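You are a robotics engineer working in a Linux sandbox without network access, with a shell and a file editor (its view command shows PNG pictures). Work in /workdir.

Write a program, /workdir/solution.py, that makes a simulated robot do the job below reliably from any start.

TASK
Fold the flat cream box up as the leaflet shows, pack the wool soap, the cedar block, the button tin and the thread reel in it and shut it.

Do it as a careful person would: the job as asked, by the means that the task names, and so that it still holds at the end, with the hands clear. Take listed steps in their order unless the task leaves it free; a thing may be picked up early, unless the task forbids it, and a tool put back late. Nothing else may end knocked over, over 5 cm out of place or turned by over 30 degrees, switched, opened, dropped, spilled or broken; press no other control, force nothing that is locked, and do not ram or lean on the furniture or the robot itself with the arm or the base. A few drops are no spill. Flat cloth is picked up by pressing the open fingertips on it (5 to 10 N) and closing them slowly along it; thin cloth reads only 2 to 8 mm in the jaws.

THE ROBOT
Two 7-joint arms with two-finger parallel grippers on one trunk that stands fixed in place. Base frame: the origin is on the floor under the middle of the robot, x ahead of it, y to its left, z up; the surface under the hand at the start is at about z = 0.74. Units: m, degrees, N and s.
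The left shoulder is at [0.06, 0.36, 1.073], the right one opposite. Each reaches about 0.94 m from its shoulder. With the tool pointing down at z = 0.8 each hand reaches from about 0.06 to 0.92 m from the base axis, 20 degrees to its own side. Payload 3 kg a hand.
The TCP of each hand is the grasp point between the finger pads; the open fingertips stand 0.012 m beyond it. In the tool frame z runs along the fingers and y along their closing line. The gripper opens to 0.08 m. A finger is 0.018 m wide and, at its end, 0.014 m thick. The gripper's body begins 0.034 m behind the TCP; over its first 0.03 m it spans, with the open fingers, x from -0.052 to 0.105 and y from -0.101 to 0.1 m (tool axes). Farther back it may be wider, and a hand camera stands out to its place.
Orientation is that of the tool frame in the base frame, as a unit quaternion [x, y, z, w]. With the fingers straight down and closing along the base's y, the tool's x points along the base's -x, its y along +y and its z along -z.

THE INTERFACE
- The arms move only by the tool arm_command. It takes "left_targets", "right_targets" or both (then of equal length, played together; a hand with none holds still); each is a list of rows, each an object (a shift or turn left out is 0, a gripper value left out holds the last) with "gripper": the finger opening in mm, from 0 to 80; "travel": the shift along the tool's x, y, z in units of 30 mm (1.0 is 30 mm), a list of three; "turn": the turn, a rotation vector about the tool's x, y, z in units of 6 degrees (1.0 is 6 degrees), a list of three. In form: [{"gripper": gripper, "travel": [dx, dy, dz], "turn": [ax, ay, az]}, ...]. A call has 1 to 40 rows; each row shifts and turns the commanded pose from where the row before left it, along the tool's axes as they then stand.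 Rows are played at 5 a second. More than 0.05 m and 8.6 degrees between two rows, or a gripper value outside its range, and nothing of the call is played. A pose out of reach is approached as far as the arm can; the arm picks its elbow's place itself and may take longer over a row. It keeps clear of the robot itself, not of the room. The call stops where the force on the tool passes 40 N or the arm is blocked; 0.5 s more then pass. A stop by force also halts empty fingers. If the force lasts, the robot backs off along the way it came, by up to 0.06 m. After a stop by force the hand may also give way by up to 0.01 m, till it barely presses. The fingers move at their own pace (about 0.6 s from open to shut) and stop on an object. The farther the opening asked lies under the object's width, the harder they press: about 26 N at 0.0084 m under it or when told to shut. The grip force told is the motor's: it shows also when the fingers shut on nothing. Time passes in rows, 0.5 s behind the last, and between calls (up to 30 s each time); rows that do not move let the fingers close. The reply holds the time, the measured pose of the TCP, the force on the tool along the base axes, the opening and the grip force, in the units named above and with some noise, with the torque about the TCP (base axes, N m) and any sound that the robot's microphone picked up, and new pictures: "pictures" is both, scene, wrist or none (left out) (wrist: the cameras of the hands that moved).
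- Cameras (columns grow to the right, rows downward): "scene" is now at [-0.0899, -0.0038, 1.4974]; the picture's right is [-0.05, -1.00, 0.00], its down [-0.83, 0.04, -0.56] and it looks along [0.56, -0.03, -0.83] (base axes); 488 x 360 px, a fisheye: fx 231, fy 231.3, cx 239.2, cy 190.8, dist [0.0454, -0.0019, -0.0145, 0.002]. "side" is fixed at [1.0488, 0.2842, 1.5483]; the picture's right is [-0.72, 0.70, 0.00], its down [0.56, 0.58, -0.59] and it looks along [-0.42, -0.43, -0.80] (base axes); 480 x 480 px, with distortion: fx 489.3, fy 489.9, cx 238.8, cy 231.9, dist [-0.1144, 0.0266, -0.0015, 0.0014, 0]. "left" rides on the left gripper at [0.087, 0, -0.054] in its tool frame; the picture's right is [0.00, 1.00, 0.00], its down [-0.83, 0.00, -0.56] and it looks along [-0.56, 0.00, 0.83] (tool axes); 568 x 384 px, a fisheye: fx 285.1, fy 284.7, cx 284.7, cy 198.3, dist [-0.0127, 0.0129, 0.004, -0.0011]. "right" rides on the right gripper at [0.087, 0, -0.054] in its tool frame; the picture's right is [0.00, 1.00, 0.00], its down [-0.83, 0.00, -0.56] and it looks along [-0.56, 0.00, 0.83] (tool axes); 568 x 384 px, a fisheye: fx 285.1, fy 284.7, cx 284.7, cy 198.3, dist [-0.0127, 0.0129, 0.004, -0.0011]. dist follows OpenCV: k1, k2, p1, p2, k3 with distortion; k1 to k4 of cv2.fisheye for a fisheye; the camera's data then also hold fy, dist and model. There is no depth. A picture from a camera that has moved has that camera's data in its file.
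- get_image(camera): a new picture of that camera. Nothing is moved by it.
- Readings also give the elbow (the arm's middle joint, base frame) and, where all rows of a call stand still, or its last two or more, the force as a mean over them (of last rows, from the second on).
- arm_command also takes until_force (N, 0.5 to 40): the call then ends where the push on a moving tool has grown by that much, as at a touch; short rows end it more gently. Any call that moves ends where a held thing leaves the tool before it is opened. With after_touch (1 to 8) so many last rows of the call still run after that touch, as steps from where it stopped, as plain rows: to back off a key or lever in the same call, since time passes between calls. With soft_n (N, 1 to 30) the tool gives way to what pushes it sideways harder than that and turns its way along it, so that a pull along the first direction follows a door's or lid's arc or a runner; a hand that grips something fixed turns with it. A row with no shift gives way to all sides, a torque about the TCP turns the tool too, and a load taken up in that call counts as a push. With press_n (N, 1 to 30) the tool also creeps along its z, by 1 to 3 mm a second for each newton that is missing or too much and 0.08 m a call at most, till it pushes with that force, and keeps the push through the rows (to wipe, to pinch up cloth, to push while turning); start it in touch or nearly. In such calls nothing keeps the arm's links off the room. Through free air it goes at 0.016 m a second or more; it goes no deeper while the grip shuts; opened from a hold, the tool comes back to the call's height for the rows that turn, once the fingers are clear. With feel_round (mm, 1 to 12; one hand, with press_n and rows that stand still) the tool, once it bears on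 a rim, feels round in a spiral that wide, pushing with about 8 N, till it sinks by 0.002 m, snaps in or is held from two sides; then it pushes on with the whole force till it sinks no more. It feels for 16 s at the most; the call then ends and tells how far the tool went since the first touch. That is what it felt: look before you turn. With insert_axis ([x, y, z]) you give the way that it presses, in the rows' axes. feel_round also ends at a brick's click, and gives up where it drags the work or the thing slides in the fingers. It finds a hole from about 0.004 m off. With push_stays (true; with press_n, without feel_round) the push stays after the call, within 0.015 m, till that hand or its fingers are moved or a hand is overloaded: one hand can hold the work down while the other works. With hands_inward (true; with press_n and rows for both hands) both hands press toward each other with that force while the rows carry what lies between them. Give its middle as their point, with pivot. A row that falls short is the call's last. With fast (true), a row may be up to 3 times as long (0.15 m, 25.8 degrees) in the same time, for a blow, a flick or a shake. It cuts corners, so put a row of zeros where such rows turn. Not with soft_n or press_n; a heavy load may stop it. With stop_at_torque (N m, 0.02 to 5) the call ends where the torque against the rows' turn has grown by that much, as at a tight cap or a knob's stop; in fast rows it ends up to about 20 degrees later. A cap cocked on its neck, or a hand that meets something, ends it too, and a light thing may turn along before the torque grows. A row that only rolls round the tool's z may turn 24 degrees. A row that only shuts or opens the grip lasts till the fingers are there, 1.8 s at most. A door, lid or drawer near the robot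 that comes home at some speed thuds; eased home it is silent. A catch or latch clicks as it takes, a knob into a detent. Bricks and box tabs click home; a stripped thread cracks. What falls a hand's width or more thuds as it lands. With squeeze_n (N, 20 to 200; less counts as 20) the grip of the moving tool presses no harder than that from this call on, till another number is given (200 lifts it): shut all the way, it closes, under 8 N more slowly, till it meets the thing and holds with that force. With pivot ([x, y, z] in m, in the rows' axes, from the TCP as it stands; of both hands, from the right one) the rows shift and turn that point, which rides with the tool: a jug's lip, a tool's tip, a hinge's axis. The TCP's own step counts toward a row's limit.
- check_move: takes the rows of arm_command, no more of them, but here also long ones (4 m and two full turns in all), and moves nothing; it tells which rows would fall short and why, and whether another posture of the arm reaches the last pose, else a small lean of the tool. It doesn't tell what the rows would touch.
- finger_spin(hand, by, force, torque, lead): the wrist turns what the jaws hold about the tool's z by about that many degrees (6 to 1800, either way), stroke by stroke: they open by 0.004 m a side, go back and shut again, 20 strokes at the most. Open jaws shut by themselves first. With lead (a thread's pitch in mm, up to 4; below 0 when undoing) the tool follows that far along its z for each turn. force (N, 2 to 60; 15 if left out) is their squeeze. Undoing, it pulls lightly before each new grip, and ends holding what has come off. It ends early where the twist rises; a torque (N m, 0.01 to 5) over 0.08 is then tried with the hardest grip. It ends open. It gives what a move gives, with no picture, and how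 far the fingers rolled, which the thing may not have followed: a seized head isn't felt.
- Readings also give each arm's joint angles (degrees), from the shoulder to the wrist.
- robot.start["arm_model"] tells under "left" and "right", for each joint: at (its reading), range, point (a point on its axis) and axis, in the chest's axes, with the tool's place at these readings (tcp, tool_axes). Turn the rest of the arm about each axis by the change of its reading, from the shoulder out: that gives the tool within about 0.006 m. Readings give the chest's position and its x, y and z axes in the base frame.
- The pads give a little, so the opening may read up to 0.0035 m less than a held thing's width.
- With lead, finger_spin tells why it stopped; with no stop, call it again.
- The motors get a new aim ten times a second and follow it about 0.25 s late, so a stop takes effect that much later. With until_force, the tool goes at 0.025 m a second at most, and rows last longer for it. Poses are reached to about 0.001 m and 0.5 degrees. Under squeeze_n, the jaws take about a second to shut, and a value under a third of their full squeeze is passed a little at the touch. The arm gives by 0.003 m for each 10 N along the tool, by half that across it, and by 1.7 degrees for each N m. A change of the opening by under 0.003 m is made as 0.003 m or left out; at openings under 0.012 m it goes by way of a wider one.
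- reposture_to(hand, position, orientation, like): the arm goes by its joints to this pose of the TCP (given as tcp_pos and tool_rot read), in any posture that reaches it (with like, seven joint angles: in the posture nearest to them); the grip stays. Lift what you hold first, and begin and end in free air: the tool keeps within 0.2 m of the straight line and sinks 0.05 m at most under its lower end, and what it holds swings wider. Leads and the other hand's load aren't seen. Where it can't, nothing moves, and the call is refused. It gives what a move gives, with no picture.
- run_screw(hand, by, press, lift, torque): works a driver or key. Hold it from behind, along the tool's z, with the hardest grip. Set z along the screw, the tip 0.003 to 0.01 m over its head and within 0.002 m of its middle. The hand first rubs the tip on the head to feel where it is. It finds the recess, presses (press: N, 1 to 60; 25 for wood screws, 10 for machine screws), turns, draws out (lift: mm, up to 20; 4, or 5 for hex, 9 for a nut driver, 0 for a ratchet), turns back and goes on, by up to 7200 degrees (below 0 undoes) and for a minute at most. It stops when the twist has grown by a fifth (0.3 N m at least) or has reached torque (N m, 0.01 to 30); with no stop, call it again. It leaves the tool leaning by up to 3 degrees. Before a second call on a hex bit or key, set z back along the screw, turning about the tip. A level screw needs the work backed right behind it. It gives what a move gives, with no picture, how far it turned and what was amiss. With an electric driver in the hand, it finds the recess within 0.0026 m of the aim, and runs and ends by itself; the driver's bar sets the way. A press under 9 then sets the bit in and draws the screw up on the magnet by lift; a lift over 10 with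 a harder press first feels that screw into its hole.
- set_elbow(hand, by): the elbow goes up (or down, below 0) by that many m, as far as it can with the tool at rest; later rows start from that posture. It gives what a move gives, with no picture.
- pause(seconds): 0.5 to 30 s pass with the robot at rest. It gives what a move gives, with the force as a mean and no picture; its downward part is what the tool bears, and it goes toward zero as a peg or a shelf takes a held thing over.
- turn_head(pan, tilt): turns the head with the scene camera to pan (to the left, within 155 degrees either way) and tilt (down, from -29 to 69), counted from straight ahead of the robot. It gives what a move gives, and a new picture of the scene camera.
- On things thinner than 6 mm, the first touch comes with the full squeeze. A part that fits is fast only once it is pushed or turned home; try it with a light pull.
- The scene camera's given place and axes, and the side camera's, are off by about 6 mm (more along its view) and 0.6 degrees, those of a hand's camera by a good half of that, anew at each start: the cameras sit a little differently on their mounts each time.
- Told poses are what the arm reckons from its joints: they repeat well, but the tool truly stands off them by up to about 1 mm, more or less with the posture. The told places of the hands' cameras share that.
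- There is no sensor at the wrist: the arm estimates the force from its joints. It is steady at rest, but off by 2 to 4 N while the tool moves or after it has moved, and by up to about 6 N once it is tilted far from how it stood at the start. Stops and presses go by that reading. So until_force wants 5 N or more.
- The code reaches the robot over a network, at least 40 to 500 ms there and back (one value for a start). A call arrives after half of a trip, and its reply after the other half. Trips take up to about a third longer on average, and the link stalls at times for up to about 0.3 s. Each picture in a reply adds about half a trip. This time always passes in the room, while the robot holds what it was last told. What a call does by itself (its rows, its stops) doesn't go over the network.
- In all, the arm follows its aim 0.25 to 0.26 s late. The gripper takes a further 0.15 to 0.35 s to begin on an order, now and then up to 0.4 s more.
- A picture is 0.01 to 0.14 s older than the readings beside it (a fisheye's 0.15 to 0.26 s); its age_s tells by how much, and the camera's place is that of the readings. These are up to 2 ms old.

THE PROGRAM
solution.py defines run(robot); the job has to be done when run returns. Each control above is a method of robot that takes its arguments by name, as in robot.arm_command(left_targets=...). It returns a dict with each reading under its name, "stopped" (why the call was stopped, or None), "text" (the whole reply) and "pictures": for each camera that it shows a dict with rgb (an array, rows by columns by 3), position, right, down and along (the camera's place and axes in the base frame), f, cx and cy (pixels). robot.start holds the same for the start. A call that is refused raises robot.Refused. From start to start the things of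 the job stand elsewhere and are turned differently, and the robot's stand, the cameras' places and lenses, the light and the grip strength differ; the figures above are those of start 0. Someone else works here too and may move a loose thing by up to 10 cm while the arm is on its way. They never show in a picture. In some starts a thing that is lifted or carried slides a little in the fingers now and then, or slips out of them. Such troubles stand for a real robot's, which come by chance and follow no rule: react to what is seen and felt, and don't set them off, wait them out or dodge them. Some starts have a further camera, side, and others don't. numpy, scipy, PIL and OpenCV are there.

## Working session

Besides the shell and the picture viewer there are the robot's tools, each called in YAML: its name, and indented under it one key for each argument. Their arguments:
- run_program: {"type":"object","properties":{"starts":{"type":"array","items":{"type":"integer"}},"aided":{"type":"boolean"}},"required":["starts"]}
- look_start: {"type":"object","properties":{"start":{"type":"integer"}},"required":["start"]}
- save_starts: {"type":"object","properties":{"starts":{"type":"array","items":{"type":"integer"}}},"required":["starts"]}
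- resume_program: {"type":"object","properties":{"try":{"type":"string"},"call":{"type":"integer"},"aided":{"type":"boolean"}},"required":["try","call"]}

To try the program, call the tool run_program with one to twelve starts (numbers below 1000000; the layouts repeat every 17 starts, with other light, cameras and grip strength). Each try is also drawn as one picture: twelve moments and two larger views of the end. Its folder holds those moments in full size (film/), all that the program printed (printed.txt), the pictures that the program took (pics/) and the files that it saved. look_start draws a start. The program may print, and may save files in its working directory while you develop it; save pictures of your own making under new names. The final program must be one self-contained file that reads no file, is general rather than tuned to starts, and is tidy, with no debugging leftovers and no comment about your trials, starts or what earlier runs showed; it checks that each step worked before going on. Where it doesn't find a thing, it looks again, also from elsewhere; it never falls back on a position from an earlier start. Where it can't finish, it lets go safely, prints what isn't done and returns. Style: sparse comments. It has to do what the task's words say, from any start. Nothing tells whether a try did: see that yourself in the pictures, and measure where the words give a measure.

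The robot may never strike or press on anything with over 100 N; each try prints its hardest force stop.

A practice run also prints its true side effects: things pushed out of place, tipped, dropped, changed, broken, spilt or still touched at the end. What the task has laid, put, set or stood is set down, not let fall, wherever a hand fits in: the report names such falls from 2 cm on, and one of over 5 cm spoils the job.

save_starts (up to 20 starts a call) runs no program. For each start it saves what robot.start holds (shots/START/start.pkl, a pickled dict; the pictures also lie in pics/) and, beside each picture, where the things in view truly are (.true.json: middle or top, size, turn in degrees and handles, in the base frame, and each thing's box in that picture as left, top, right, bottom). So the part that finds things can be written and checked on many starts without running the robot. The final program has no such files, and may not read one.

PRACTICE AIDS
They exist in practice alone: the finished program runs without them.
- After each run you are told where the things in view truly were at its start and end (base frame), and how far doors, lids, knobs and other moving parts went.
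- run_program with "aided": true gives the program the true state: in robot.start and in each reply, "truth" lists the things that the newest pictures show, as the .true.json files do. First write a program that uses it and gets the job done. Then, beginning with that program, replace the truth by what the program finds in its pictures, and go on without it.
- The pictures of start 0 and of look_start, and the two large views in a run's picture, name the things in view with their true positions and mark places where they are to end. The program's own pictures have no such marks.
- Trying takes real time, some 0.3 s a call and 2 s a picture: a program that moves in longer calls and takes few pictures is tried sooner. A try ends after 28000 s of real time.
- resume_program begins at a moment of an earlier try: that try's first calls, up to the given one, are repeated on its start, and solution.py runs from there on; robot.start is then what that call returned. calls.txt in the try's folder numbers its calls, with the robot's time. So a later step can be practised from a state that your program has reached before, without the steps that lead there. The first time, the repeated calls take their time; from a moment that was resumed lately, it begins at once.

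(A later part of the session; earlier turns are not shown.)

View /tmp/a.png

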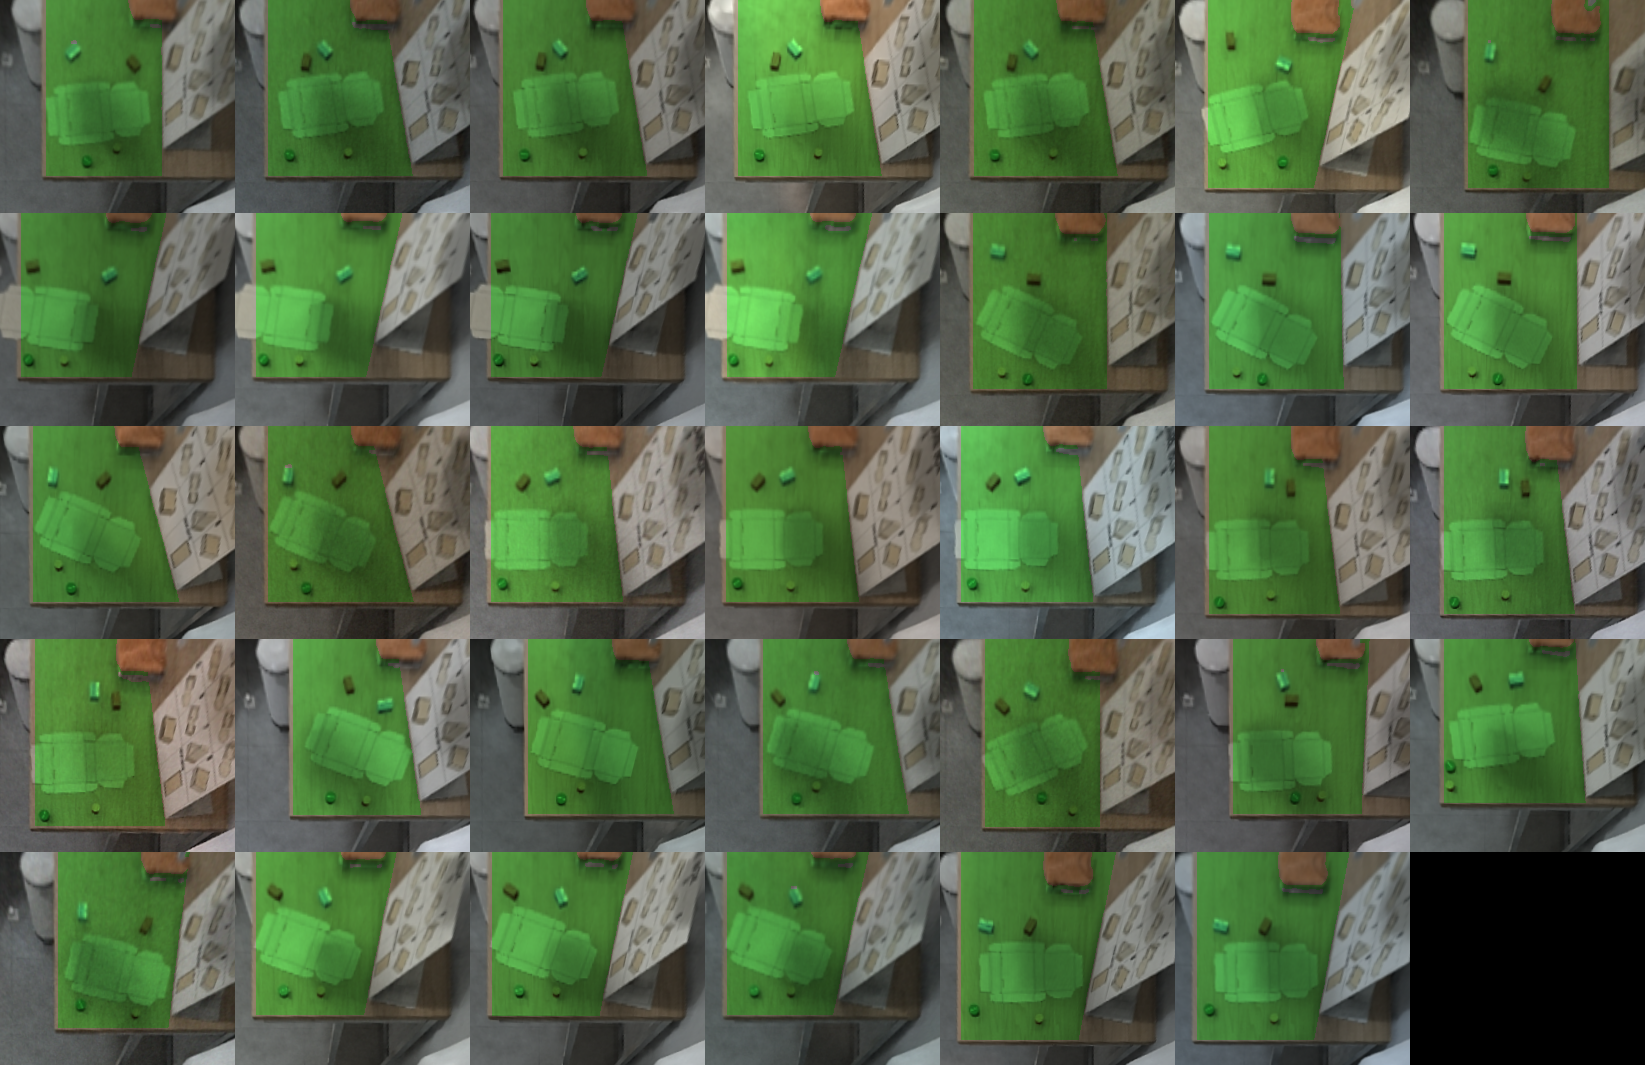

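```bash
cd /workdir/new && cat o8.py; L=""; for d in ../runs/118_* ../runs/115_* ../runs/114_*; do n=$(grep -h "## raise_back_wall" $d/log.txt | awk '{print $4}'); [ -n "$n" ] && L="$L $d/state_$n.pkl"; done; timeout 550 python3 o8.py $L; ./bld
```

```text
exec(open('off.py').read())
import time
def carry(bench,thing,goal,yaw,grasp,way): thing.place,thing.yaw,thing.tip=goal,yaw*(not thing.round),None; LOG.append((thing.name[-4:],grasp.hand[0],int(grasp.turn),grasp.tilt,goal[:2].round(),round(yaw)))
for f in sys.argv[1:]:
    b=loadstate(f); LOG=[]; t0=time.time()
    for t in b.things:
        for i in range(6):
            if is_packed(b.box,t): break
            pack_thing(b,t)
    print(f,round(time.time()-t0),work_place(b).origin[:2],[l for l in LOG])
../runs/118_start58/state_377.pkl 3 [570.  118.4] [('soap', 'l', 195, -29, array([744., 188.]), 180), ('soap', 'l', 180, 0, array([542., 126.]), -179), ('lock', 'l', 0, 10, array([614., 130.]), -179), (' tin', 'l', 90, 0, array([610.,  85.]), 1), ('reel', 'l', 90, 0, array([547.,  82.]), 1)]
../runs/118_start59/state_319.pkl 5 [570.  70.] [('soap', 'r', 180, 19, array([736.,  44.]), 2), ('soap', 'l', 0, 0, array([534.,  74.]), 0), ('lock', 'r', 0, -10, array([736.,  44.]), 8), ('lock', 'l', 0, 0, array([606.,  77.]), 0), (' tin', 'l', 90, 0, array([602.,  32.]), 0), ('reel', 'l', 90, 0, array([539.,  30.]), 0)]
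../runs/118_start66/state_391.pkl 3 [573.  171.8] [('soap', 'r', 0, -29, array([748., 120.]), 0), ('soap', 'l', 180, 0, array([546., 180.]), -1), ('lock', 'l', 270, -29, array([748., 200.]), 114), ('lock', 'l', 0, 0, array([618., 182.]), 179), (' tin', 'l', 180, 0, array([612., 138.]), -91), ('reel', 'l', 0, -19, array([549., 136.]), 89)]
../runs/118_start67/state_400.pkl 3 [570.  118.9] [('soap', 'l', 0, 0, array([545., 126.]), 2), ('lock', 'l', 180, -19, array([617., 132.]), -178), (' tin', 'l', 90, 0, array([613.,  87.]), 2), ('reel', 'l', 90, 0, array([551.,  82.]), 2)]
../runs/118_start73/state_406.pkl 4 [570.  55.] [('soap', 'l', 270, -38, array([748., 116.]), 131), ('soap', 'l', 0, 0, array([546.,  63.]), 178), ('lock', 'l', 270, -19, array([748., 116.]), 176), ('lock', 'l', 0, 0, array([618.,  63.]), 178), (' tin', 'l', 90, 0, array([612.,  18.]), -2), ('reel', 'l', 90, 0, array([549.,  19.]), -2)]
../runs/118_start89/state_411.pkl 3 [612.   26.1] [('soap', 'r', 180, -10, array([656.,  23.]), -180), ('lock', 'l', 270, -19, array([784., -40.]), 45), ('lock', 'r', 180, 10, array([584.,  20.]), 0), (' tin', 'r', 270, 0, array([589.,  65.]), -360), ('reel', 'r', 210, 0, array([652.,  67.]), -300)]
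../runs/115_start56/state_391.pkl 4 [570.  55.] [('soap', 'l', 270, -38, array([748., 120.]), 133), ('soap', 'l', 0, 0, array([544.,  64.]), 178), ('lock', 'l', 270, -19, array([748., 120.]), 180), ('lock', 'l', 0, 0, array([616.,  65.]), 178), (' tin', 'l', 90, 0, array([610.,  20.]), -2), ('reel', 'l', 90, 0, array([547.,  20.]), -2)]
../runs/115_start57/state_390.pkl 4 [570.  55.] [('soap', 'l', 180, -19, array([551.,  62.]), -182), ('lock', 'r', 180, -19, array([623.,  63.]), -2), (' tin', 'l', 90, 0, array([617.,  18.]), -2), ('reel', 'l', 180, 0, array([440., 128.]), 324), ('reel', 'l', 150, 0, array([554.,  18.]), -62)]
../runs/115_start69/state_385.pkl 3 [570.  55.] [('soap', 'r', 345, -29, array([744., 124.]), 15), ('soap', 'l', 0, 0, array([542.,  63.]), 0), ('lock', 'l', 180, -19, array([614.,  66.]), -180), (' tin', 'l', 90, 0, array([609.,  21.]), 0), ('reel', 'l', 60, 0, array([546.,  19.]), 30)]
../runs/115_start72/state_433.pkl 3 [608.   21.5] [('soap', 'r', 180, -10, array([651.,  16.]), -181), ('lock', 'l', 0, 19, array([780., -48.]), 135), ('lock', 'r', 180, 0, array([579.,  15.]), -181), (' tin', 'r', 270, 0, array([584.,  60.]), -361), ('reel', 'r', 300, 0, array([647.,  60.]), -391)]
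../runs/114_start42/state_269.pkl 5 [570.   81.2] [('soap', 'r', 0, -29, array([736., 152.]), 0), ('soap', 'l', 0, 0, array([537.,  86.]), 1), ('lock', 'r', 30, -29, array([736., 152.]), 6), ('lock', 'l', 0, 0, array([609.,  90.]), 1), (' tin', 'l', 90, 0, array([604.,  45.]), 1), ('reel', 'l', 90, 0, array([541.,  42.]), 1)]
../runs/114_start43/state_293.pkl 3 [570.  15.] [('soap', 'r', 180, 0, array([547.,  21.]), -181), ('lock', 'r', 0, -19, array([619.,  23.]), 179), (' tin', 'l', 90, 0, array([613., -22.]), -1), ('reel', 'l', 60, 0, array([550., -23.]), 29)]
../runs/114_start44/state_288.pkl 3 [570.  15.] [('soap', 'r', 180, -19, array([744., -52.]), 193), ('soap', 'r', 180, 0, array([543.,  21.]), -181), ('lock', 'r', 0, -19, array([615.,  23.]), -1), (' tin', 'l', 90, 0, array([610., -22.]), -1), ('reel', 'l', 30, 0, array([547., -23.]), 59)]
../runs/114_start51/state_297.pkl 3 [570.  63.] [('soap', 'l', 180, 19, array([740., 104.]), 371), ('soap', 'l', 0, 0, array([541.,  69.]), 1), ('lock', 'r', 180, 10, array([613.,  73.]), -359), (' tin', 'l', 90, 0, array([609.,  28.]), 1), ('reel', 'l', 180, 0, array([546.,  25.]), -89)]
../runs/114_start55/state_320.pkl 4 [608.   17.9] [('soap', 'r', 0, 10, array([650.,  14.]), 179), ('lock', 'l', 0, 19, array([780., -48.]), 191), ('lock', 'r', 180, -10, array([578.,  13.]), -181), (' tin', 'r', 270, 0, array([584.,  58.]), -361), ('reel', 'r', 300, 0, array([647.,  59.]), -391)]
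```

run_program:
  starts: [66,67,83,84,70,71]
  aided: true

```text
start 66: the program ran to its end; ended at 1173 s after 644 calls; force stops 1, the hardest at 40 N; side effects: none; picture: runs/120_start66/film.png
truly, at the start (base frame, m): flat cream box middle [0.684, 0.075, 0.741], turned 160.0 degrees; wool soap middle [0.853, -0.043, 0.749], turned 25.0 degrees; flat cream box inside top [0.683, 0.074, 0.743], turned 160.0 degrees; cedar block middle [0.878, 0.155, 0.749], turned -126.0 degrees; button tin middle [0.482, 0.121, 0.749], turned -70.0 degrees; thread reel middle [0.478, -0.025, 0.75], turned 47.0 degrees; flat cream box lid flap middle [0.601, -0.154, 0.741], turned to 0.0 degrees (shut 90.0, open 0.0); flat cream box lid middle [0.627, -0.082, 0.741], turned to -0.0 degrees (shut 90.0, open 0.0); box leaflet middle [0.641, -0.35, 0.873], turned 168.0 degrees; flat cream box right lid wing middle [0.54, -0.053, 0.741], turned to 0.0 degrees (shut 90.0, open 0.0); flat cream box left lid wing middle [0.712, -0.115, 0.741], turned to 0.0 degrees (shut 90.0, open 0.0); flat cream box right front ear middle [0.619, 0.192, 0.741], turned to -0.0 degrees (shut 90.0, open 0.0); flat cream box right side middle [0.589, 0.11, 0.741], turned to 0.0 degrees (shut 90.0, open 0.0); flat cream box back wall middle [0.655, -0.006, 0.741], turned to -0.0 degrees (shut 90.0, open 0.0); flat cream box right back ear middle [0.56, 0.029, 0.741], turned to 0.0 degrees (shut 90.0, open 0.0); flat cream box left back ear middle [0.75, -0.039, 0.741], turned to 0.0 degrees (shut 90.0, open 0.0)
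truly, at the end (base frame, m): flat cream box middle [0.583, 0.187, 0.741], turned -177.0 degrees; wool soap middle [0.547, 0.192, 0.752], turned 3.0 degrees; flat cream box inside top [0.583, 0.185, 0.743], turned -177.0 degrees; cedar block middle [0.619, 0.199, 0.752], turned -177.0 degrees; button tin middle [0.616, 0.153, 0.752], turned -157.0 degrees; thread reel middle [0.552, 0.147, 0.753], turned 139.0 degrees; box leaflet middle [0.641, -0.35, 0.873], turned 168.0 degrees; flat cream box wall top middle [0.58, 0.251, 0.781], turned to 81.5 degrees (shut 90.0, open 0.0); flat cream box lid flap middle [0.581, 0.242, 0.765], turned to 86.0 degrees (shut 90.0, open 0.0); flat cream box front wall middle [0.58, 0.254, 0.761], turned to 89.3 degrees (shut 90.0, open 0.0); flat cream box inner wall middle [0.58, 0.247, 0.762], turned to 97.3 degrees (shut 90.0, open 0.0); flat cream box left front ear middle [0.638, 0.253, 0.761], turned to 89.5 degrees (shut 90.0, open 0.0); flat cream box lid middle [0.583, 0.18, 0.781], turned to 93.2 degrees (shut 90.0, open 0.0); flat cream box right front ear middle [0.524, 0.248, 0.76], turned to 89.5 degrees (shut 90.0, open 0.0); flat cream box left lid wing middle [0.659, 0.186, 0.766], turned to 95.0 degrees (shut 90.0, open 0.0); flat cream box left side middle [0.665, 0.191, 0.761], turned to 88.9 degrees (shut 90.0, open 0.0)
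truly, parts that move: flat cream box lid flap turns from 90 (shut) to 0 (open) degrees: 0 at the start, 0 to 103.4 on the way, 86 at the end; flat cream box lid turns from 90 (shut) to 0 (open) degrees: -0 at the start, -0 to 93.2 on the way, 93.2 at the end; flat cream box right lid wing turns from 90 (shut) to 0 (open) degrees: 0 at the start, 0 to 157.9 on the way, 93.5 at the end; flat cream box left lid wing turns from 90 (shut) to 0 (open) degrees: 0 at the start, 0 to 160.9 on the way, 95 at the end; flat cream box right front ear turns from 90 (shut) to 0 (open) degrees: -0 at the start, -59.4 to 159.5 on the way, 89.5 at the end; flat cream box right side turns from 90 (shut) to 0 (open) degrees: 0 at the start, 0 to 154.5 on the way, 91.8 at the end; flat cream box back wall turns from 90 (shut) to 0 (open) degrees: -0 at the start, -0.1 to 90.6 on the way, 86.7 at the end; flat cream box right back ear turns from 90 (shut) to 0 (open) degrees: 0 at the start, -59.4 to 154 on the way, 89.4 at the end

start 67: the program ran to its end; ended at 1177 s after 569 calls; force stops 0; side effects: none; picture: runs/120_start67/film.png
truly, at the start (base frame, m): flat cream box middle [0.567, 0.008, 0.741], turned -179.0 degrees; wool soap middle [0.74, 0.134, 0.749], turned 75.0 degrees; flat cream box inside top [0.567, 0.006, 0.743], turned -179.0 degrees; cedar block middle [0.742, -0.042, 0.749], turned -28.0 degrees; button tin middle [0.409, 0.18, 0.749], turned 114.0 degrees; thread reel middle [0.373, -0.077, 0.75], turned -69.0 degrees; box leaflet middle [0.586, -0.394, 0.873], turned 169.0 degrees; flat cream box inner wall middle [0.564, 0.139, 0.741], turned to 0.0 degrees (shut 90.0, open 0.0); flat cream box wall top middle [0.565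, 0.117, 0.741], turned to -0.0 degrees (shut 90.0, open 0.0); flat cream box front wall middle [0.565, 0.094, 0.741], turned to -0.0 degrees (shut 90.0, open 0.0); flat cream box lid flap middle [0.573, -0.236, 0.741], turned to 0.0 degrees (shut 90.0, open 0.0); flat cream box left front ear middle [0.666, 0.097, 0.741], turned to -0.0 degrees (shut 90.0, open 0.0); flat cream box lid middle [0.571, -0.159, 0.741], turned to -0.0 degrees (shut 90.0, open 0.0); flat cream box right front ear middle [0.464, 0.093, 0.741], turned to -0.0 degrees (shut 90.0, open 0.0); flat cream box right lid wing middle [0.48, -0.164, 0.741], turned to 0.0 degrees (shut 90.0, open 0.0); flat cream box left lid wing middle [0.662, -0.16, 0.741], turned to 0.0 degrees (shut 90.0, open 0.0)
truly, at the end (base frame, m): flat cream box middle [0.579, 0.116, 0.741], turned -180.0 degrees; wool soap middle [0.542, 0.124, 0.752], turned 0.0 degrees; flat cream box inside top [0.579, 0.115, 0.743], turned -180.0 degrees; cedar block middle [0.615, 0.127, 0.752], turned 0.0 degrees; button tin middle [0.61, 0.083, 0.752], turned 114.0 degrees; thread reel middle [0.546, 0.081, 0.753], turned -69.0 degrees; box leaflet middle [0.586, -0.394, 0.873], turned 169.0 degrees; flat cream box wall top middle [0.579, 0.18, 0.781], turned to 80.5 degrees (shut 90.0, open 0.0); flat cream box front wall middle [0.579, 0.183, 0.761], turned to 89.3 degrees (shut 90.0, open 0.0); flat cream box inner wall middle [0.579, 0.176, 0.762], turned to 98.3 degrees (shut 90.0, open 0.0); flat cream box lid flap middle [0.579, 0.172, 0.765], turned to 85.7 degrees (shut 90.0, open 0.0); flat cream box left front ear middle [0.636, 0.18, 0.761], turned to 89.5 degrees (shut 90.0, open 0.0); flat cream box right front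 ear middle [0.521, 0.18, 0.761], turned to 89.5 degrees (shut 90.0, open 0.0); flat cream box lid middle [0.579, 0.109, 0.78], turned to 93.6 degrees (shut 90.0, open 0.0); flat cream box left lid wing middle [0.655, 0.112, 0.766], turned to 94.3 degrees (shut 90.0, open 0.0); flat cream box left side middle [0.661, 0.117, 0.761], turned to 89.0 degrees (shut 90.0, open 0.0)
truly, parts that move: flat cream box inner wall turns from 90 (shut) to 0 (open) degrees: 0 at the start, -0.2 to 102.8 on the way, 98.3 at the end; flat cream box wall top turns from 90 (shut) to 0 (open) degrees: -0 at the start, -0 to 98.6 on the way, 80.5 at the end; flat cream box front wall turns from 90 (shut) to 0 (open) degrees: -0 at the start, -0 to 90.8 on the way, 89.3 at the end; flat cream box lid flap turns from 90 (shut) to 0 (open) degrees: 0 at the start, 0 to 104 on the way, 85.7 at the end; flat cream box left front ear turns from 90 (shut) to 0 (open) degrees: -0 at the start, -28.1 to 158.1 on the way, 89.5 at the end; flat cream box lid turns from 90 (shut) to 0 (open) degrees: -0 at the start, -0 to 93.6 on the way, 93.6 at the end; flat cream box right front ear turns from 90 (shut) to 0 (open) degrees: -0 at the start, -45.9 to 157.5 on the way, 89.5 at the end; flat cream box right lid wing turns from 90 (shut) to 0 (open) degrees: 0 at the start, 0 to 157.9 on the way, 93.3 at the end

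start 83: the program ran to its end; ended at 864 s after 496 calls; force stops 0; side effects: none; picture: runs/120_start83/film.png
truly, at the start (base frame, m): flat cream box middle [0.684, 0.075, 0.741], turned 160.0 degrees; wool soap middle [0.853, -0.043, 0.749], turned 25.0 degrees; flat cream box inside top [0.683, 0.074, 0.743], turned 160.0 degrees; cedar block middle [0.878, 0.155, 0.749], turned -126.0 degrees; button tin middle [0.482, 0.121, 0.749], turned -70.0 degrees; thread reel middle [0.478, -0.025, 0.75], turned 47.0 degrees; flat cream box right front ear middle [0.619, 0.192, 0.741], turned to -0.0 degrees (shut 90.0, open 0.0); flat cream box inner wall middle [0.729, 0.199, 0.741], turned to 0.0 degrees (shut 90.0, open 0.0); flat cream box wall top middle [0.721, 0.178, 0.741], turned to -0.0 degrees (shut 90.0, open 0.0); flat cream box front wall middle [0.713, 0.157, 0.741], turned to -0.0 degrees (shut 90.0, open 0.0); flat cream box right side middle [0.589, 0.11, 0.741], turned to 0.0 degrees (shut 90.0, open 0.0); box leaflet middle [0.641, -0.35, 0.873], turned 168.0 degrees; flat cream box lid flap middle [0.601, -0.154, 0.741], turned to 0.0 degrees (shut 90.0, open 0.0); flat cream box right lid wing middle [0.54, -0.053, 0.741], turned to 0.0 degrees (shut 90.0, open 0.0); flat cream box lid middle [0.627, -0.082, 0.741], turned to -0.0 degrees (shut 90.0, open 0.0); flat cream box right back ear middle [0.56, 0.029, 0.741], turned to 0.0 degrees (shut 90.0, open 0.0)
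truly, at the end (base frame, m): flat cream box middle [0.576, 0.186, 0.741], turned -178.0 degrees; wool soap middle [0.853, -0.044, 0.749], turned 24.0 degrees; flat cream box inside top [0.576, 0.184, 0.743], turned -178.0 degrees; cedar block middle [0.878, 0.155, 0.749], turned -126.0 degrees; button tin middle [0.453, -0.087, 0.749], turned -78.0 degrees; thread reel middle [0.76, -0.085, 0.75], turned 47.0 degrees; flat cream box lid flap middle [0.583, -0.019, 0.845], turned to 44.3 degrees (shut 90.0, open 0.0); flat cream box left lid wing middle [0.656, 0.044, 0.81], turned to 96.5 degrees (shut 90.0, open 0.0); box leaflet middle [0.641, -0.35, 0.873], turned 168.0 degrees; flat cream box left side middle [0.658, 0.189, 0.761], turned to 88.3 degrees (shut 90.0, open 0.0); flat cream box left back ear middle [0.638, 0.124, 0.761], turned to 87.9 degrees (shut 90.0, open 0.0); flat cream box wall top middle [0.574, 0.249, 0.781], turned to 80.4 degrees (shut 90.0, open 0.0); flat cream box left front ear middle [0.631, 0.251, 0.762], turned to 89.5 degrees (shut 90.0, open 0.0); flat cream box lid middle [0.581, 0.035, 0.796], turned to 1.3 degrees (shut 90.0, open 0.0); flat cream box inner wall middle [0.574, 0.246, 0.762], turned to 98.4 degrees (shut 90.0, open 0.0); flat cream box front wall middle [0.574, 0.253, 0.761], turned to 89.3 degrees (shut 90.0, open 0.0)
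truly, parts that move: flat cream box right front ear turns from 90 (shut) to 0 (open) degrees: -0 at the start, -56.6 to 158.2 on the way, 89.5 at the end; flat cream box inner wall turns from 90 (shut) to 0 (open) degrees: 0 at the start, 0 to 108.7 on the way, 98.4 at the end; flat cream box wall top turns from 90 (shut) to 0 (open) degrees: -0 at the start, -0 to 98.6 on the way, 80.4 at the end; flat cream box front wall turns from 90 (shut) to 0 (open) degrees: -0 at the start, -0 to 90.7 on the way, 89.3 at the end; flat cream box right side turns from 90 (shut) to 0 (open) degrees: 0 at the start, 0 to 153.7 on the way, 91.3 at the end; flat cream box lid flap turns from 90 (shut) to 0 (open) degrees: 0 at the start, 0 to 95.6 on the way, 44.3 at the end; flat cream box right lid wing turns from 90 (shut) to 0 (open) degrees: 0 at the start, 0 to 157.9 on the way, 94.2 at the end; flat cream box lid turns from 90 (shut) to 0 (open) degrees: -0 at the start, -0 to 13.1 on the way, 1.3 at the end

start 84: the program ran to its end; ended at 888 s after 505 calls; force stops 0; side effects: none; picture: runs/120_start84/film.png
truly, at the start (base frame, m): flat cream box middle [0.567, 0.008, 0.741], turned -179.0 degrees; wool soap middle [0.74, 0.134, 0.749], turned 75.0 degrees; flat cream box inside top [0.567, 0.006, 0.743], turned -179.0 degrees; cedar block middle [0.742, -0.042, 0.749], turned -28.0 degrees; button tin middle [0.409, 0.18, 0.749], turned 114.0 degrees; thread reel middle [0.373, -0.077, 0.75], turned -69.0 degrees; box leaflet middle [0.586, -0.394, 0.873], turned 169.0 degrees; flat cream box right lid wing middle [0.48, -0.164, 0.741], turned to 0.0 degrees (shut 90.0, open 0.0); flat cream box lid middle [0.571, -0.159, 0.741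], turned to -0.0 degrees (shut 90.0, open 0.0); flat cream box lid flap middle [0.573, -0.236, 0.741], turned to 0.0 degrees (shut 90.0, open 0.0); flat cream box inner wall middle [0.564, 0.139, 0.741], turned to 0.0 degrees (shut 90.0, open 0.0); flat cream box right back ear middle [0.468, -0.08, 0.741], turned to 0.0 degrees (shut 90.0, open 0.0); flat cream box wall top middle [0.565, 0.117, 0.741], turned to -0.0 degrees (shut 90.0, open 0.0); flat cream box back wall middle [0.569, -0.079, 0.741], turned to -0.0 degrees (shut 90.0, open 0.0); flat cream box front wall middle [0.565, 0.094, 0.741], turned to -0.0 degrees (shut 90.0, open 0.0); flat cream box right front ear middle [0.464, 0.093, 0.741], turned to -0.0 degrees (shut 90.0, open 0.0)
truly, at the end (base frame, m): flat cream box middle [0.576, 0.115, 0.741], turned -180.0 degrees; wool soap middle [0.541, 0.122, 0.752], turned 1.0 degrees; flat cream box inside top [0.576, 0.113, 0.743], turned -180.0 degrees; cedar block middle [0.611, 0.127, 0.752], turned -179.0 degrees; button tin middle [0.607, 0.079, 0.752], turned 84.0 degrees; thread reel middle [0.545, 0.079, 0.753], turned -69.0 degrees; box leaflet middle [0.586, -0.394, 0.873], turned 169.0 degrees; flat cream box wall top middle [0.576, 0.178, 0.781], turned to 80.4 degrees (shut 90.0, open 0.0); flat cream box lid flap middle [0.576, 0.17, 0.768], turned to 86.7 degrees (shut 90.0, open 0.0); flat cream box front wall middle [0.576, 0.181, 0.761], turned to 89.3 degrees (shut 90.0, open 0.0); flat cream box left front ear middle [0.634, 0.178, 0.761], turned to 89.5 degrees (shut 90.0, open 0.0); flat cream box inner wall middle [0.576, 0.174, 0.762], turned to 98.4 degrees (shut 90.0, open 0.0); flat cream box right front ear middle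 [0.519, 0.178, 0.761], turned to 89.5 degrees (shut 90.0, open 0.0); flat cream box lid middle [0.576, 0.107, 0.782], turned to 92.3 degrees (shut 90.0, open 0.0); flat cream box left lid wing middle [0.652, 0.11, 0.767], turned to 94.4 degrees (shut 90.0, open 0.0); flat cream box left side middle [0.658, 0.115, 0.761], turned to 88.8 degrees (shut 90.0, open 0.0)
truly, parts that move: flat cream box right lid wing turns from 90 (shut) to 0 (open) degrees: 0 at the start, 0 to 158.9 on the way, 94 at the end; flat cream box lid turns from 90 (shut) to 0 (open) degrees: -0 at the start, -0.1 to 92.3 on the way, 92.3 at the end; flat cream box lid flap turns from 90 (shut) to 0 (open) degrees: 0 at the start, 0 to 104.9 on the way, 86.7 at the end; flat cream box inner wall turns from 90 (shut) to 0 (open) degrees: 0 at the start, 0 to 103.5 on the way, 98.4 at the end; flat cream box right back ear turns from 90 (shut) to 0 (open) degrees: 0 at the start, -47.8 to 156.1 on the way, 89.2 at the end; flat cream box wall top turns from 90 (shut) to 0 (open) degrees: -0 at the start, -0 to 98.6 on the way, 80.4 at the end; flat cream box back wall turns from 90 (shut) to 0 (open) degrees: -0 at the start, -0.1 to 90.6 on the way, 86.6 at the end; flat cream box front wall turns from 90 (shut) to 0 (open) degrees: -0 at the start, -0 to 90.8 on the way, 89.3 at the end

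start 70: the program ran to its end; ended at 1019 s after 618 calls; force stops 2, the hardest at 40 N; side effects: none; picture: runs/120_start70/film.png
truly, at the start (base frame, m): flat cream box middle [0.574, 0.049, 0.741], turned -166.0 degrees; wool soap middle [0.779, -0.116, 0.749], turned -115.0 degrees; flat cream box inside top [0.574, 0.048, 0.743], turned -166.0 degrees; cedar block middle [0.876, 0.096, 0.749], turned 6.0 degrees; button tin middle [0.393, -0.112, 0.749], turned -81.0 degrees; thread reel middle [0.385, 0.127, 0.75], turned 25.0 degrees; box leaflet middle [0.567, -0.4, 0.873], turned 168.0 degrees; flat cream box inner wall middle [0.542, 0.177, 0.741], turned to 0.0 degrees (shut 90.0, open 0.0); flat cream box wall top middle [0.548, 0.155, 0.741], turned to -0.0 degrees (shut 90.0, open 0.0); flat cream box right front ear middle [0.455, 0.11, 0.741], turned to -0.0 degrees (shut 90.0, open 0.0); flat cream box front wall middle [0.553, 0.133, 0.741], turned to -0.0 degrees (shut 90.0, open 0.0); flat cream box lid flap middle [0.633, -0.187, 0.741], turned to 0.0 degrees (shut 90.0, open 0.0); flat cream box right lid wing middle [0.526, -0.138, 0.741], turned to 0.0 degrees (shut 90.0, open 0.0); flat cream box lid middle [0.614, -0.113, 0.741], turned to -0.0 degrees (shut 90.0, open 0.0); flat cream box left front ear middle [0.651, 0.158, 0.741], turned to -0.0 degrees (shut 90.0, open 0.0); flat cream box right side middle [0.476, 0.025, 0.741], turned to 0.0 degrees (shut 90.0, open 0.0)
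truly, at the end (base frame, m): flat cream box middle [0.597, 0.108, 0.741], turned 179.0 degrees; wool soap middle [0.559, 0.116, 0.752], turned 0.0 degrees; flat cream box inside top [0.597, 0.106, 0.743], turned 179.0 degrees; cedar block middle [0.633, 0.119, 0.752], turned 0.0 degrees; button tin middle [0.628, 0.075, 0.752], turned -170.0 degrees; thread reel middle [0.564, 0.073, 0.753], turned 25.0 degrees; box leaflet middle [0.567, -0.4, 0.873], turned 168.0 degrees; flat cream box wall top middle [0.597, 0.171, 0.781], turned to 81.3 degrees (shut 90.0, open 0.0); flat cream box front wall middle [0.597, 0.174, 0.761], turned to 89.3 degrees (shut 90.0, open 0.0); flat cream box lid flap middle [0.597, 0.163, 0.767], turned to 86.6 degrees (shut 90.0, open 0.0); flat cream box inner wall middle [0.597, 0.167, 0.762], turned to 97.5 degrees (shut 90.0, open 0.0); flat cream box left front ear middle [0.655, 0.17, 0.761], turned to 89.5 degrees (shut 90.0, open 0.0); flat cream box right front ear middle [0.541, 0.172, 0.76], turned to 89.5 degrees (shut 90.0, open 0.0); flat cream box lid middle [0.597, 0.1, 0.781], turned to 92.4 degrees (shut 90.0, open 0.0); flat cream box left lid wing middle [0.673, 0.102, 0.767], turned to 94.4 degrees (shut 90.0, open 0.0); flat cream box right lid wing middle [0.521, 0.104, 0.767], turned to 95.1 degrees (shut 90.0, open 0.0)
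truly, parts that move: flat cream box inner wall turns from 90 (shut) to 0 (open) degrees: 0 at the start, 0 to 107.7 on the way, 97.5 at the end; flat cream box wall top turns from 90 (shut) to 0 (open) degrees: -0 at the start, -0 to 98.9 on the way, 81.3 at the end; flat cream box right front ear turns from 90 (shut) to 0 (open) degrees: -0 at the start, -64.5 to 157.3 on the way, 89.5 at the end; flat cream box front wall turns from 90 (shut) to 0 (open) degrees: -0 at the start, -0 to 90.7 on the way, 89.3 at the end; flat cream box lid flap turns from 90 (shut) to 0 (open) degrees: 0 at the start, 0 to 108.5 on the way, 86.6 at the end; flat cream box right lid wing turns from 90 (shut) to 0 (open) degrees: 0 at the start, 0 to 160.5 on the way, 95.1 at the end; flat cream box lid turns from 90 (shut) to 0 (open) degrees: -0 at the start, -0 to 92.4 on the way, 92.4 at the end; flat cream box left front ear turns from 90 (shut) to 0 (open) degrees: -0 at the start, -28.4 to 158.7 on the way, 89.5 at the end

start 71: the program ran to its end; ended at 1064 s after 533 calls; force stops 1, the hardest at 40 N; side effects: none; picture: runs/120_start71/film.png
truly, at the start (base frame, m): flat cream box middle [0.524, -0.079, 0.741], turned 169.0 degrees; wool soap middle [0.826, -0.003, 0.749], turned -10.0 degrees; flat cream box inside top [0.524, -0.081, 0.743], turned 169.0 degrees; cedar block middle [0.705, -0.22, 0.749], turned 149.0 degrees; button tin middle [0.36, -0.013, 0.749], turned -80.0 degrees; thread reel middle [0.336, -0.148, 0.75], turned 123.0 degrees; flat cream box inner wall middle [0.55, 0.05, 0.741], turned to 0.0 degrees (shut 90.0, open 0.0); flat cream box wall top middle [0.545, 0.028, 0.741], turned to -0.0 degrees (shut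 90.0, open 0.0); box leaflet middle [0.577, -0.581, 0.873], turned 179.0 degrees; flat cream box front wall middle [0.541, 0.005, 0.741], turned to -0.0 degrees (shut 90.0, open 0.0); flat cream box right front ear middle [0.442, 0.026, 0.741], turned to -0.0 degrees (shut 90.0, open 0.0); flat cream box left front ear middle [0.64, -0.013, 0.741], turned to -0.0 degrees (shut 90.0, open 0.0); flat cream box lid flap middle [0.476, -0.318, 0.741], turned to 0.0 degrees (shut 90.0, open 0.0); flat cream box left lid wing middle [0.58, -0.264, 0.741], turned to 0.0 degrees (shut 90.0, open 0.0); flat cream box right side middle [0.425, -0.06, 0.741], turned to 0.0 degrees (shut 90.0, open 0.0); flat cream box lid middle [0.491, -0.243, 0.741], turned to -0.0 degrees (shut 90.0, open 0.0)
truly, at the end (base frame, m): flat cream box middle [0.577, 0.014, 0.741], turned 180.0 degrees; wool soap middle [0.539, 0.02, 0.752], turned -1.0 degrees; flat cream box inside top [0.577, 0.012, 0.743], turned 180.0 degrees; cedar block middle [0.612, 0.025, 0.752], turned -179.0 degrees; button tin middle [0.609, -0.02, 0.752], turned -80.0 degrees; thread reel middle [0.546, -0.022, 0.753], turned 123.0 degrees; box leaflet middle [0.577, -0.581, 0.873], turned 179.0 degrees; flat cream box wall top middle [0.578, 0.077, 0.781], turned to 80.8 degrees (shut 90.0, open 0.0); flat cream box front wall middle [0.578, 0.081, 0.761], turned to 89.3 degrees (shut 90.0, open 0.0); flat cream box left front ear middle [0.635, 0.077, 0.761], turned to 89.5 degrees (shut 90.0, open 0.0); flat cream box inner wall middle [0.578, 0.074, 0.762], turned to 98.0 degrees (shut 90.0, open 0.0); flat cream box lid flap middle [0.578, 0.069, 0.765], turned to 85.9 degrees (shut 90.0, open 0.0); flat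 cream box right front ear middle [0.521, 0.077, 0.761], turned to 89.5 degrees (shut 90.0, open 0.0)
truly, parts that move: flat cream box inner wall turns from 90 (shut) to 0 (open) degrees: 0 at the start, 0 to 109 on the way, 98 at the end; flat cream box wall top turns from 90 (shut) to 0 (open) degrees: -0 at the start, -0.3 to 98.8 on the way, 80.8 at the end; flat cream box front wall turns from 90 (shut) to 0 (open) degrees: -0 at the start, -0 to 90.8 on the way, 89.3 at the end; flat cream box right front ear turns from 90 (shut) to 0 (open) degrees: -0 at the start, -54 to 159.3 on the way, 89.5 at the end; flat cream box left front ear turns from 90 (shut) to 0 (open) degrees: -0 at the start, -27.9 to 158.1 on the way, 89.5 at the end; flat cream box lid flap turns from 90 (shut) to 0 (open) degrees: 0 at the start, 0 to 109.3 on the way, 85.9 at the end; flat cream box left lid wing turns from 90 (shut) to 0 (open) degrees: 0 at the start, 0 to 163.6 on the way, 97 at the end; flat cream box right side turns from 90 (shut) to 0 (open) degrees: 0 at the start, 0 to 153 on the way, 90.9 at the end
```

```bash
cd /workdir/new && ./sm 6
```

```text
04:39:50
=== 120_start66
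  survey 39 near 380 left 248 foot -237 | 
  arrange 116  | 53 tin l90/0/29 481,121 off 0,0 e 0,0,0,0; 70 reel r270/0/11 476,-25 off -1,0 e 0,1,0,0; 89?; 98?
  fold_sides 186  | STOP 133 stopped in row 10 (left hand):  40 N ; 141 Rside=17; 162 Rside=90; 186 Lside=86
  fold_ears 235  | 209 Rbe=90 Lbe=91; 235 Rside=92 Rfe=92 Lside=87 Lfe=91
  fold_front 300  | 259 front=13; H278; H283; H284; NOTE 284 click, click; 300 front=89
  fold_wings 353  | 329 Rwing=94; 353 Lwing=96
  fold_flap 379  | 379 flap=53
  raise_back_wall 411  | 
  pack 607  | 428 soap r0/-29/52 850,-42 off 1,-1 e -1,0,0,0; 437?; 437 back=39 ag0.30 ERR[-0.7, 8.0]; 466 soap l0/0/49 757,91 off 2,-1 e 1,0,-1,0; 487 block l90/19/12 873,156 off 1,-0 e -0,-0,4,0; 510 block l0/0/49 749,204 off 0,-1 e -1,-0,-1,0; 531 tin l180/0/49 444,-88 off 0,-3 e -0,-1,0,0; INSPECT 572 thread reel [-166.  278.] -3 None e[2. 1.] z10 tilt 0; INSPECT 601 thread reel [36. 38.] -3 None e[-3. -1.] z13 tilt 0; 601 reel l0/-19/51 759,-84 off -4,-3 e -3,-1,0,0
  shut 641  | 641 back=88 lid=92
   ALL DONE
=== 120_start67
  survey 39 near 284 left 248 foot -296 | 
  arrange 133  | wool soap: nothing in the fingers; INSPECT 61 wool soap [-189.  -72.] 74 None e[ 0. -1.] z9 tilt 0; 61 soap l0/0/11 738,134 off -18,-49 e 0,-1,0,0; 76 soap l90/0/11 754,83 off 0,1 e -1,0,0,0; 92 block r180/-10/12 740,-42 off 0,-1 e 0,-1,0,0; 108 tin l90/0/11 409,177 off 0,1 e 0,0,0,0
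  fold_sides 185  | 160 Rside=88; 185 Lside=87
  fold_ears 235  | 209 Rbe=89 Lbe=89; 235 Rside=89 Rfe=92 Lside=87 Lfe=92
  fold_front 296  | 259 front=14; H282; H283; NOTE 286 click, click; 296 front=91
  fold_wings 366  | 322 Rwing=9; 342 Rwing=93; 366 Lwing=96
  fold_flap 392  | 392 flap=52
  raise_back_wall 424  | 
  pack 531  | 438 soap l0/0/49 772,85 off -0,-1 e 0,-0,0,0; 460 block l180/-19/30 772,-45 off 0,0 e 0,0,0,0; 482 block l180/0/49 744,188 off 0,-1 e -0,-1,-2,0; 503 tin l90/0/49 380,177 off 0,-2 e -0,-1,0,0; 524 reel l90/0/49 372,-79 off 0,-1 e 0,-1,0,0
  shut 566  | 566 back=88 lid=93
   ALL DONE
=== 120_start70
  survey 39 near 284 left 196 foot -307 | 
  arrange 79  | 52 tin r270/0/9 392,-114 off 1,1 e -0,-0,0,0
  fold_sides 167  | STOP 96 stopped in row 10 (left hand):  40 N ; 105 Rside=49 Rbe=3 ag0.45 ERR[-4.7, -1.0]; 105 Rside=5 ag0.57 ERR[-3.2, -0.9]; 105 Rside=46 ag0.52 ERR[-3.8, -0.9]; 105 Rside=17; STOP 115 stopped in row 8 (left hand):  40 N ; 123 Rside=12; 143 Rside=92; 167 Lside=86
  fold_ears 215  | 190 Rside=84 Rbe=87 Lbe=87; 215 Rside=93 Rfe=90 Lside=87 Lfe=91
  fold_front 281  | 239 front=12; NOTE 265 click, click; 281 front=89
  fold_wings 355  | 306 Rwing=-0; 331 Rwing=96; 355 Lwing=95
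  fold_flap 381  | 381 flap=48
  raise_back_wall 412  | 
  pack 579  | 427 soap r90/-29/51 774,-119 off 1,-1 e -2,0,0,0; 440 back=33 ag0.53 ERR[-1.0, -2.7]; 454 soap l180/0/48 769,111 off -3,11 e -2,12,-1,0; 477 block l0/-29/12 872,93 off 0,-1 e -1,0,0,0; 499 block l0/0/48 760,151 off 0,1 e -1,0,-2,0; button tin: nothing in the fingers; INSPECT 529 button tin [137. 283.] 1 None e[-1.  1.] z9 tilt 0; 529 tin l90/0/48 381,-115 off -171,-248 e -1,1,0,0; 550 tin l180/0/48 455,-175 off 1,-1 e -0,-1,0,0; 572 reel l90/0/48 387,123 off 0,-1 e -0,-2,0,0
  shut 615  | 615 back=91(87) lid=87(92)
   ALL DONE
=== 120_start71
  survey 39 near 288 left 100 foot -479 | 
  arrange 91  | 53 block r180/0/10 705,-217 off 0,0 e 0,0,1,0; STOP 66 stopped in row 12 (right hand):  40 N ; 73?
  fold_sides 142  | 118 Rside=90; 142 Lside=87
  fold_ears 189  | 164 Rbe=90 Lbe=89; 189 Rside=91 Rfe=92 Lside=87 Lfe=91
  fold_front 250  | 213 front=13; NOTE 240 click, click; 250 front=89
  fold_wings 326  | 277 Rwing=5; 301 Rwing=94; 326 Lwing=98
  fold_flap 352  | 352 flap=51
  raise_back_wall 384  | 
  pack 495  | 399 soap l0/-29/13 824,-3 off 0,0 e 0,0,1,0; 422 soap l180/0/49 740,56 off -2,-2 e -0,-0,1,0; 445 block r180/0/49 704,-256 off -3,0 e -2,-0,1,0; 467 tin l90/0/49 363,-12 off 1,-2 e 1,-2,0,0; 488 reel l90/0/49 337,-145 off 1,1 e -0,1,0,0
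  shut 530  | 530 back=93(87) lid=86(93) ERR[0.6, -2.7]
   ALL DONE
=== 120_start83
  survey 39 near 380 left 252 foot -235 | 
  arrange 140  | H48; INSPECT 66 button tin [199.  56.] 20 None e[-0.  1.] z9 tilt 0; 66 tin l90/0/29 479,125 off 26,179 e -0,1,0,0; 81 tin r270/0/29 478,91 off 0,1 e -1,0,0,0; 96 reel r270/0/11 474,-22 off -1,-2 e -1,-1,0,0; 113?; 122?
  fold_sides 192  | 167 Rside=90; 192 Lside=86
  fold_ears 242  | 216 Rbe=89 Lbe=89; 242 Rside=91 Rfe=92 Lside=87 Lfe=90
  fold_front 310  | 266 front=12; H288; H289; NOTE 293 click, click; 310 front=89
  fold_wings 362  | 338 Rwing=93; 362 Lwing=97
  fold_flap 388  | 388 flap=50
  raise_back_wall 422  | 
   H433; 445?; 445 ag0.41 ERR[-0.1, -9.3]; 445 ag0.34 ERR[0.0, -22.8]; 445 ag0.31 ERR[0.3, -31.3]; 445?; packing the wool soap: the box is not to be seen; 474 back=30 ag0.32 ERR[0.2, -15.6]; 474 back=39 ag0.33 ERR[0.4, -8.6]; 474 back=33 ag0.33 ERR[0.0, -23.1]; 474 back=47 ag0.32 ERR[0.2, -31.2]; 474?; <run_path>.Failed: the box is not to be seen ['drive', 'pack', 'look', 'find_box']
=== 120_start84
  survey 39 near 284 left 248 foot -299 | 
  arrange 109  | 52 soap l0/0/11 740,131 off 1,0 e 0,-1,0,0; 68 block r180/-10/12 741,-44 off 0,-1 e 0,-1,2,0; 84 tin l90/0/11 411,179 off 0,0 e 0,-1,0,0
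  fold_sides 162  | 138 Rside=89; 162 Lside=87
  fold_ears 211  | 186 Rbe=91 Lside=79 Lbe=90; 211 Rside=90 Rfe=90 Lside=87 Lfe=91
  fold_front 271  | 235 front=12; H257; H259; NOTE 261 click, click; 271 front=89
  fold_wings 324  | 300 Rwing=94; 324 Lwing=96
  fold_flap 350  | 350 flap=51
  raise_back_wall 381  | 
  pack 467  | 395 soap l0/0/49 773,132 off 1,-1 e -0,-2,0,0; 418 block r0/0/49 772,-45 off -8,0 e -7,-1,2,0; 439 tin l120/0/49 380,180 off -0,-3 e -1,-2,0,0; 460 reel l90/0/49 372,-78 off 2,-1 e 1,-2,0,0
  shut 502  | 502 back=87 lid=93
   ALL DONE
```

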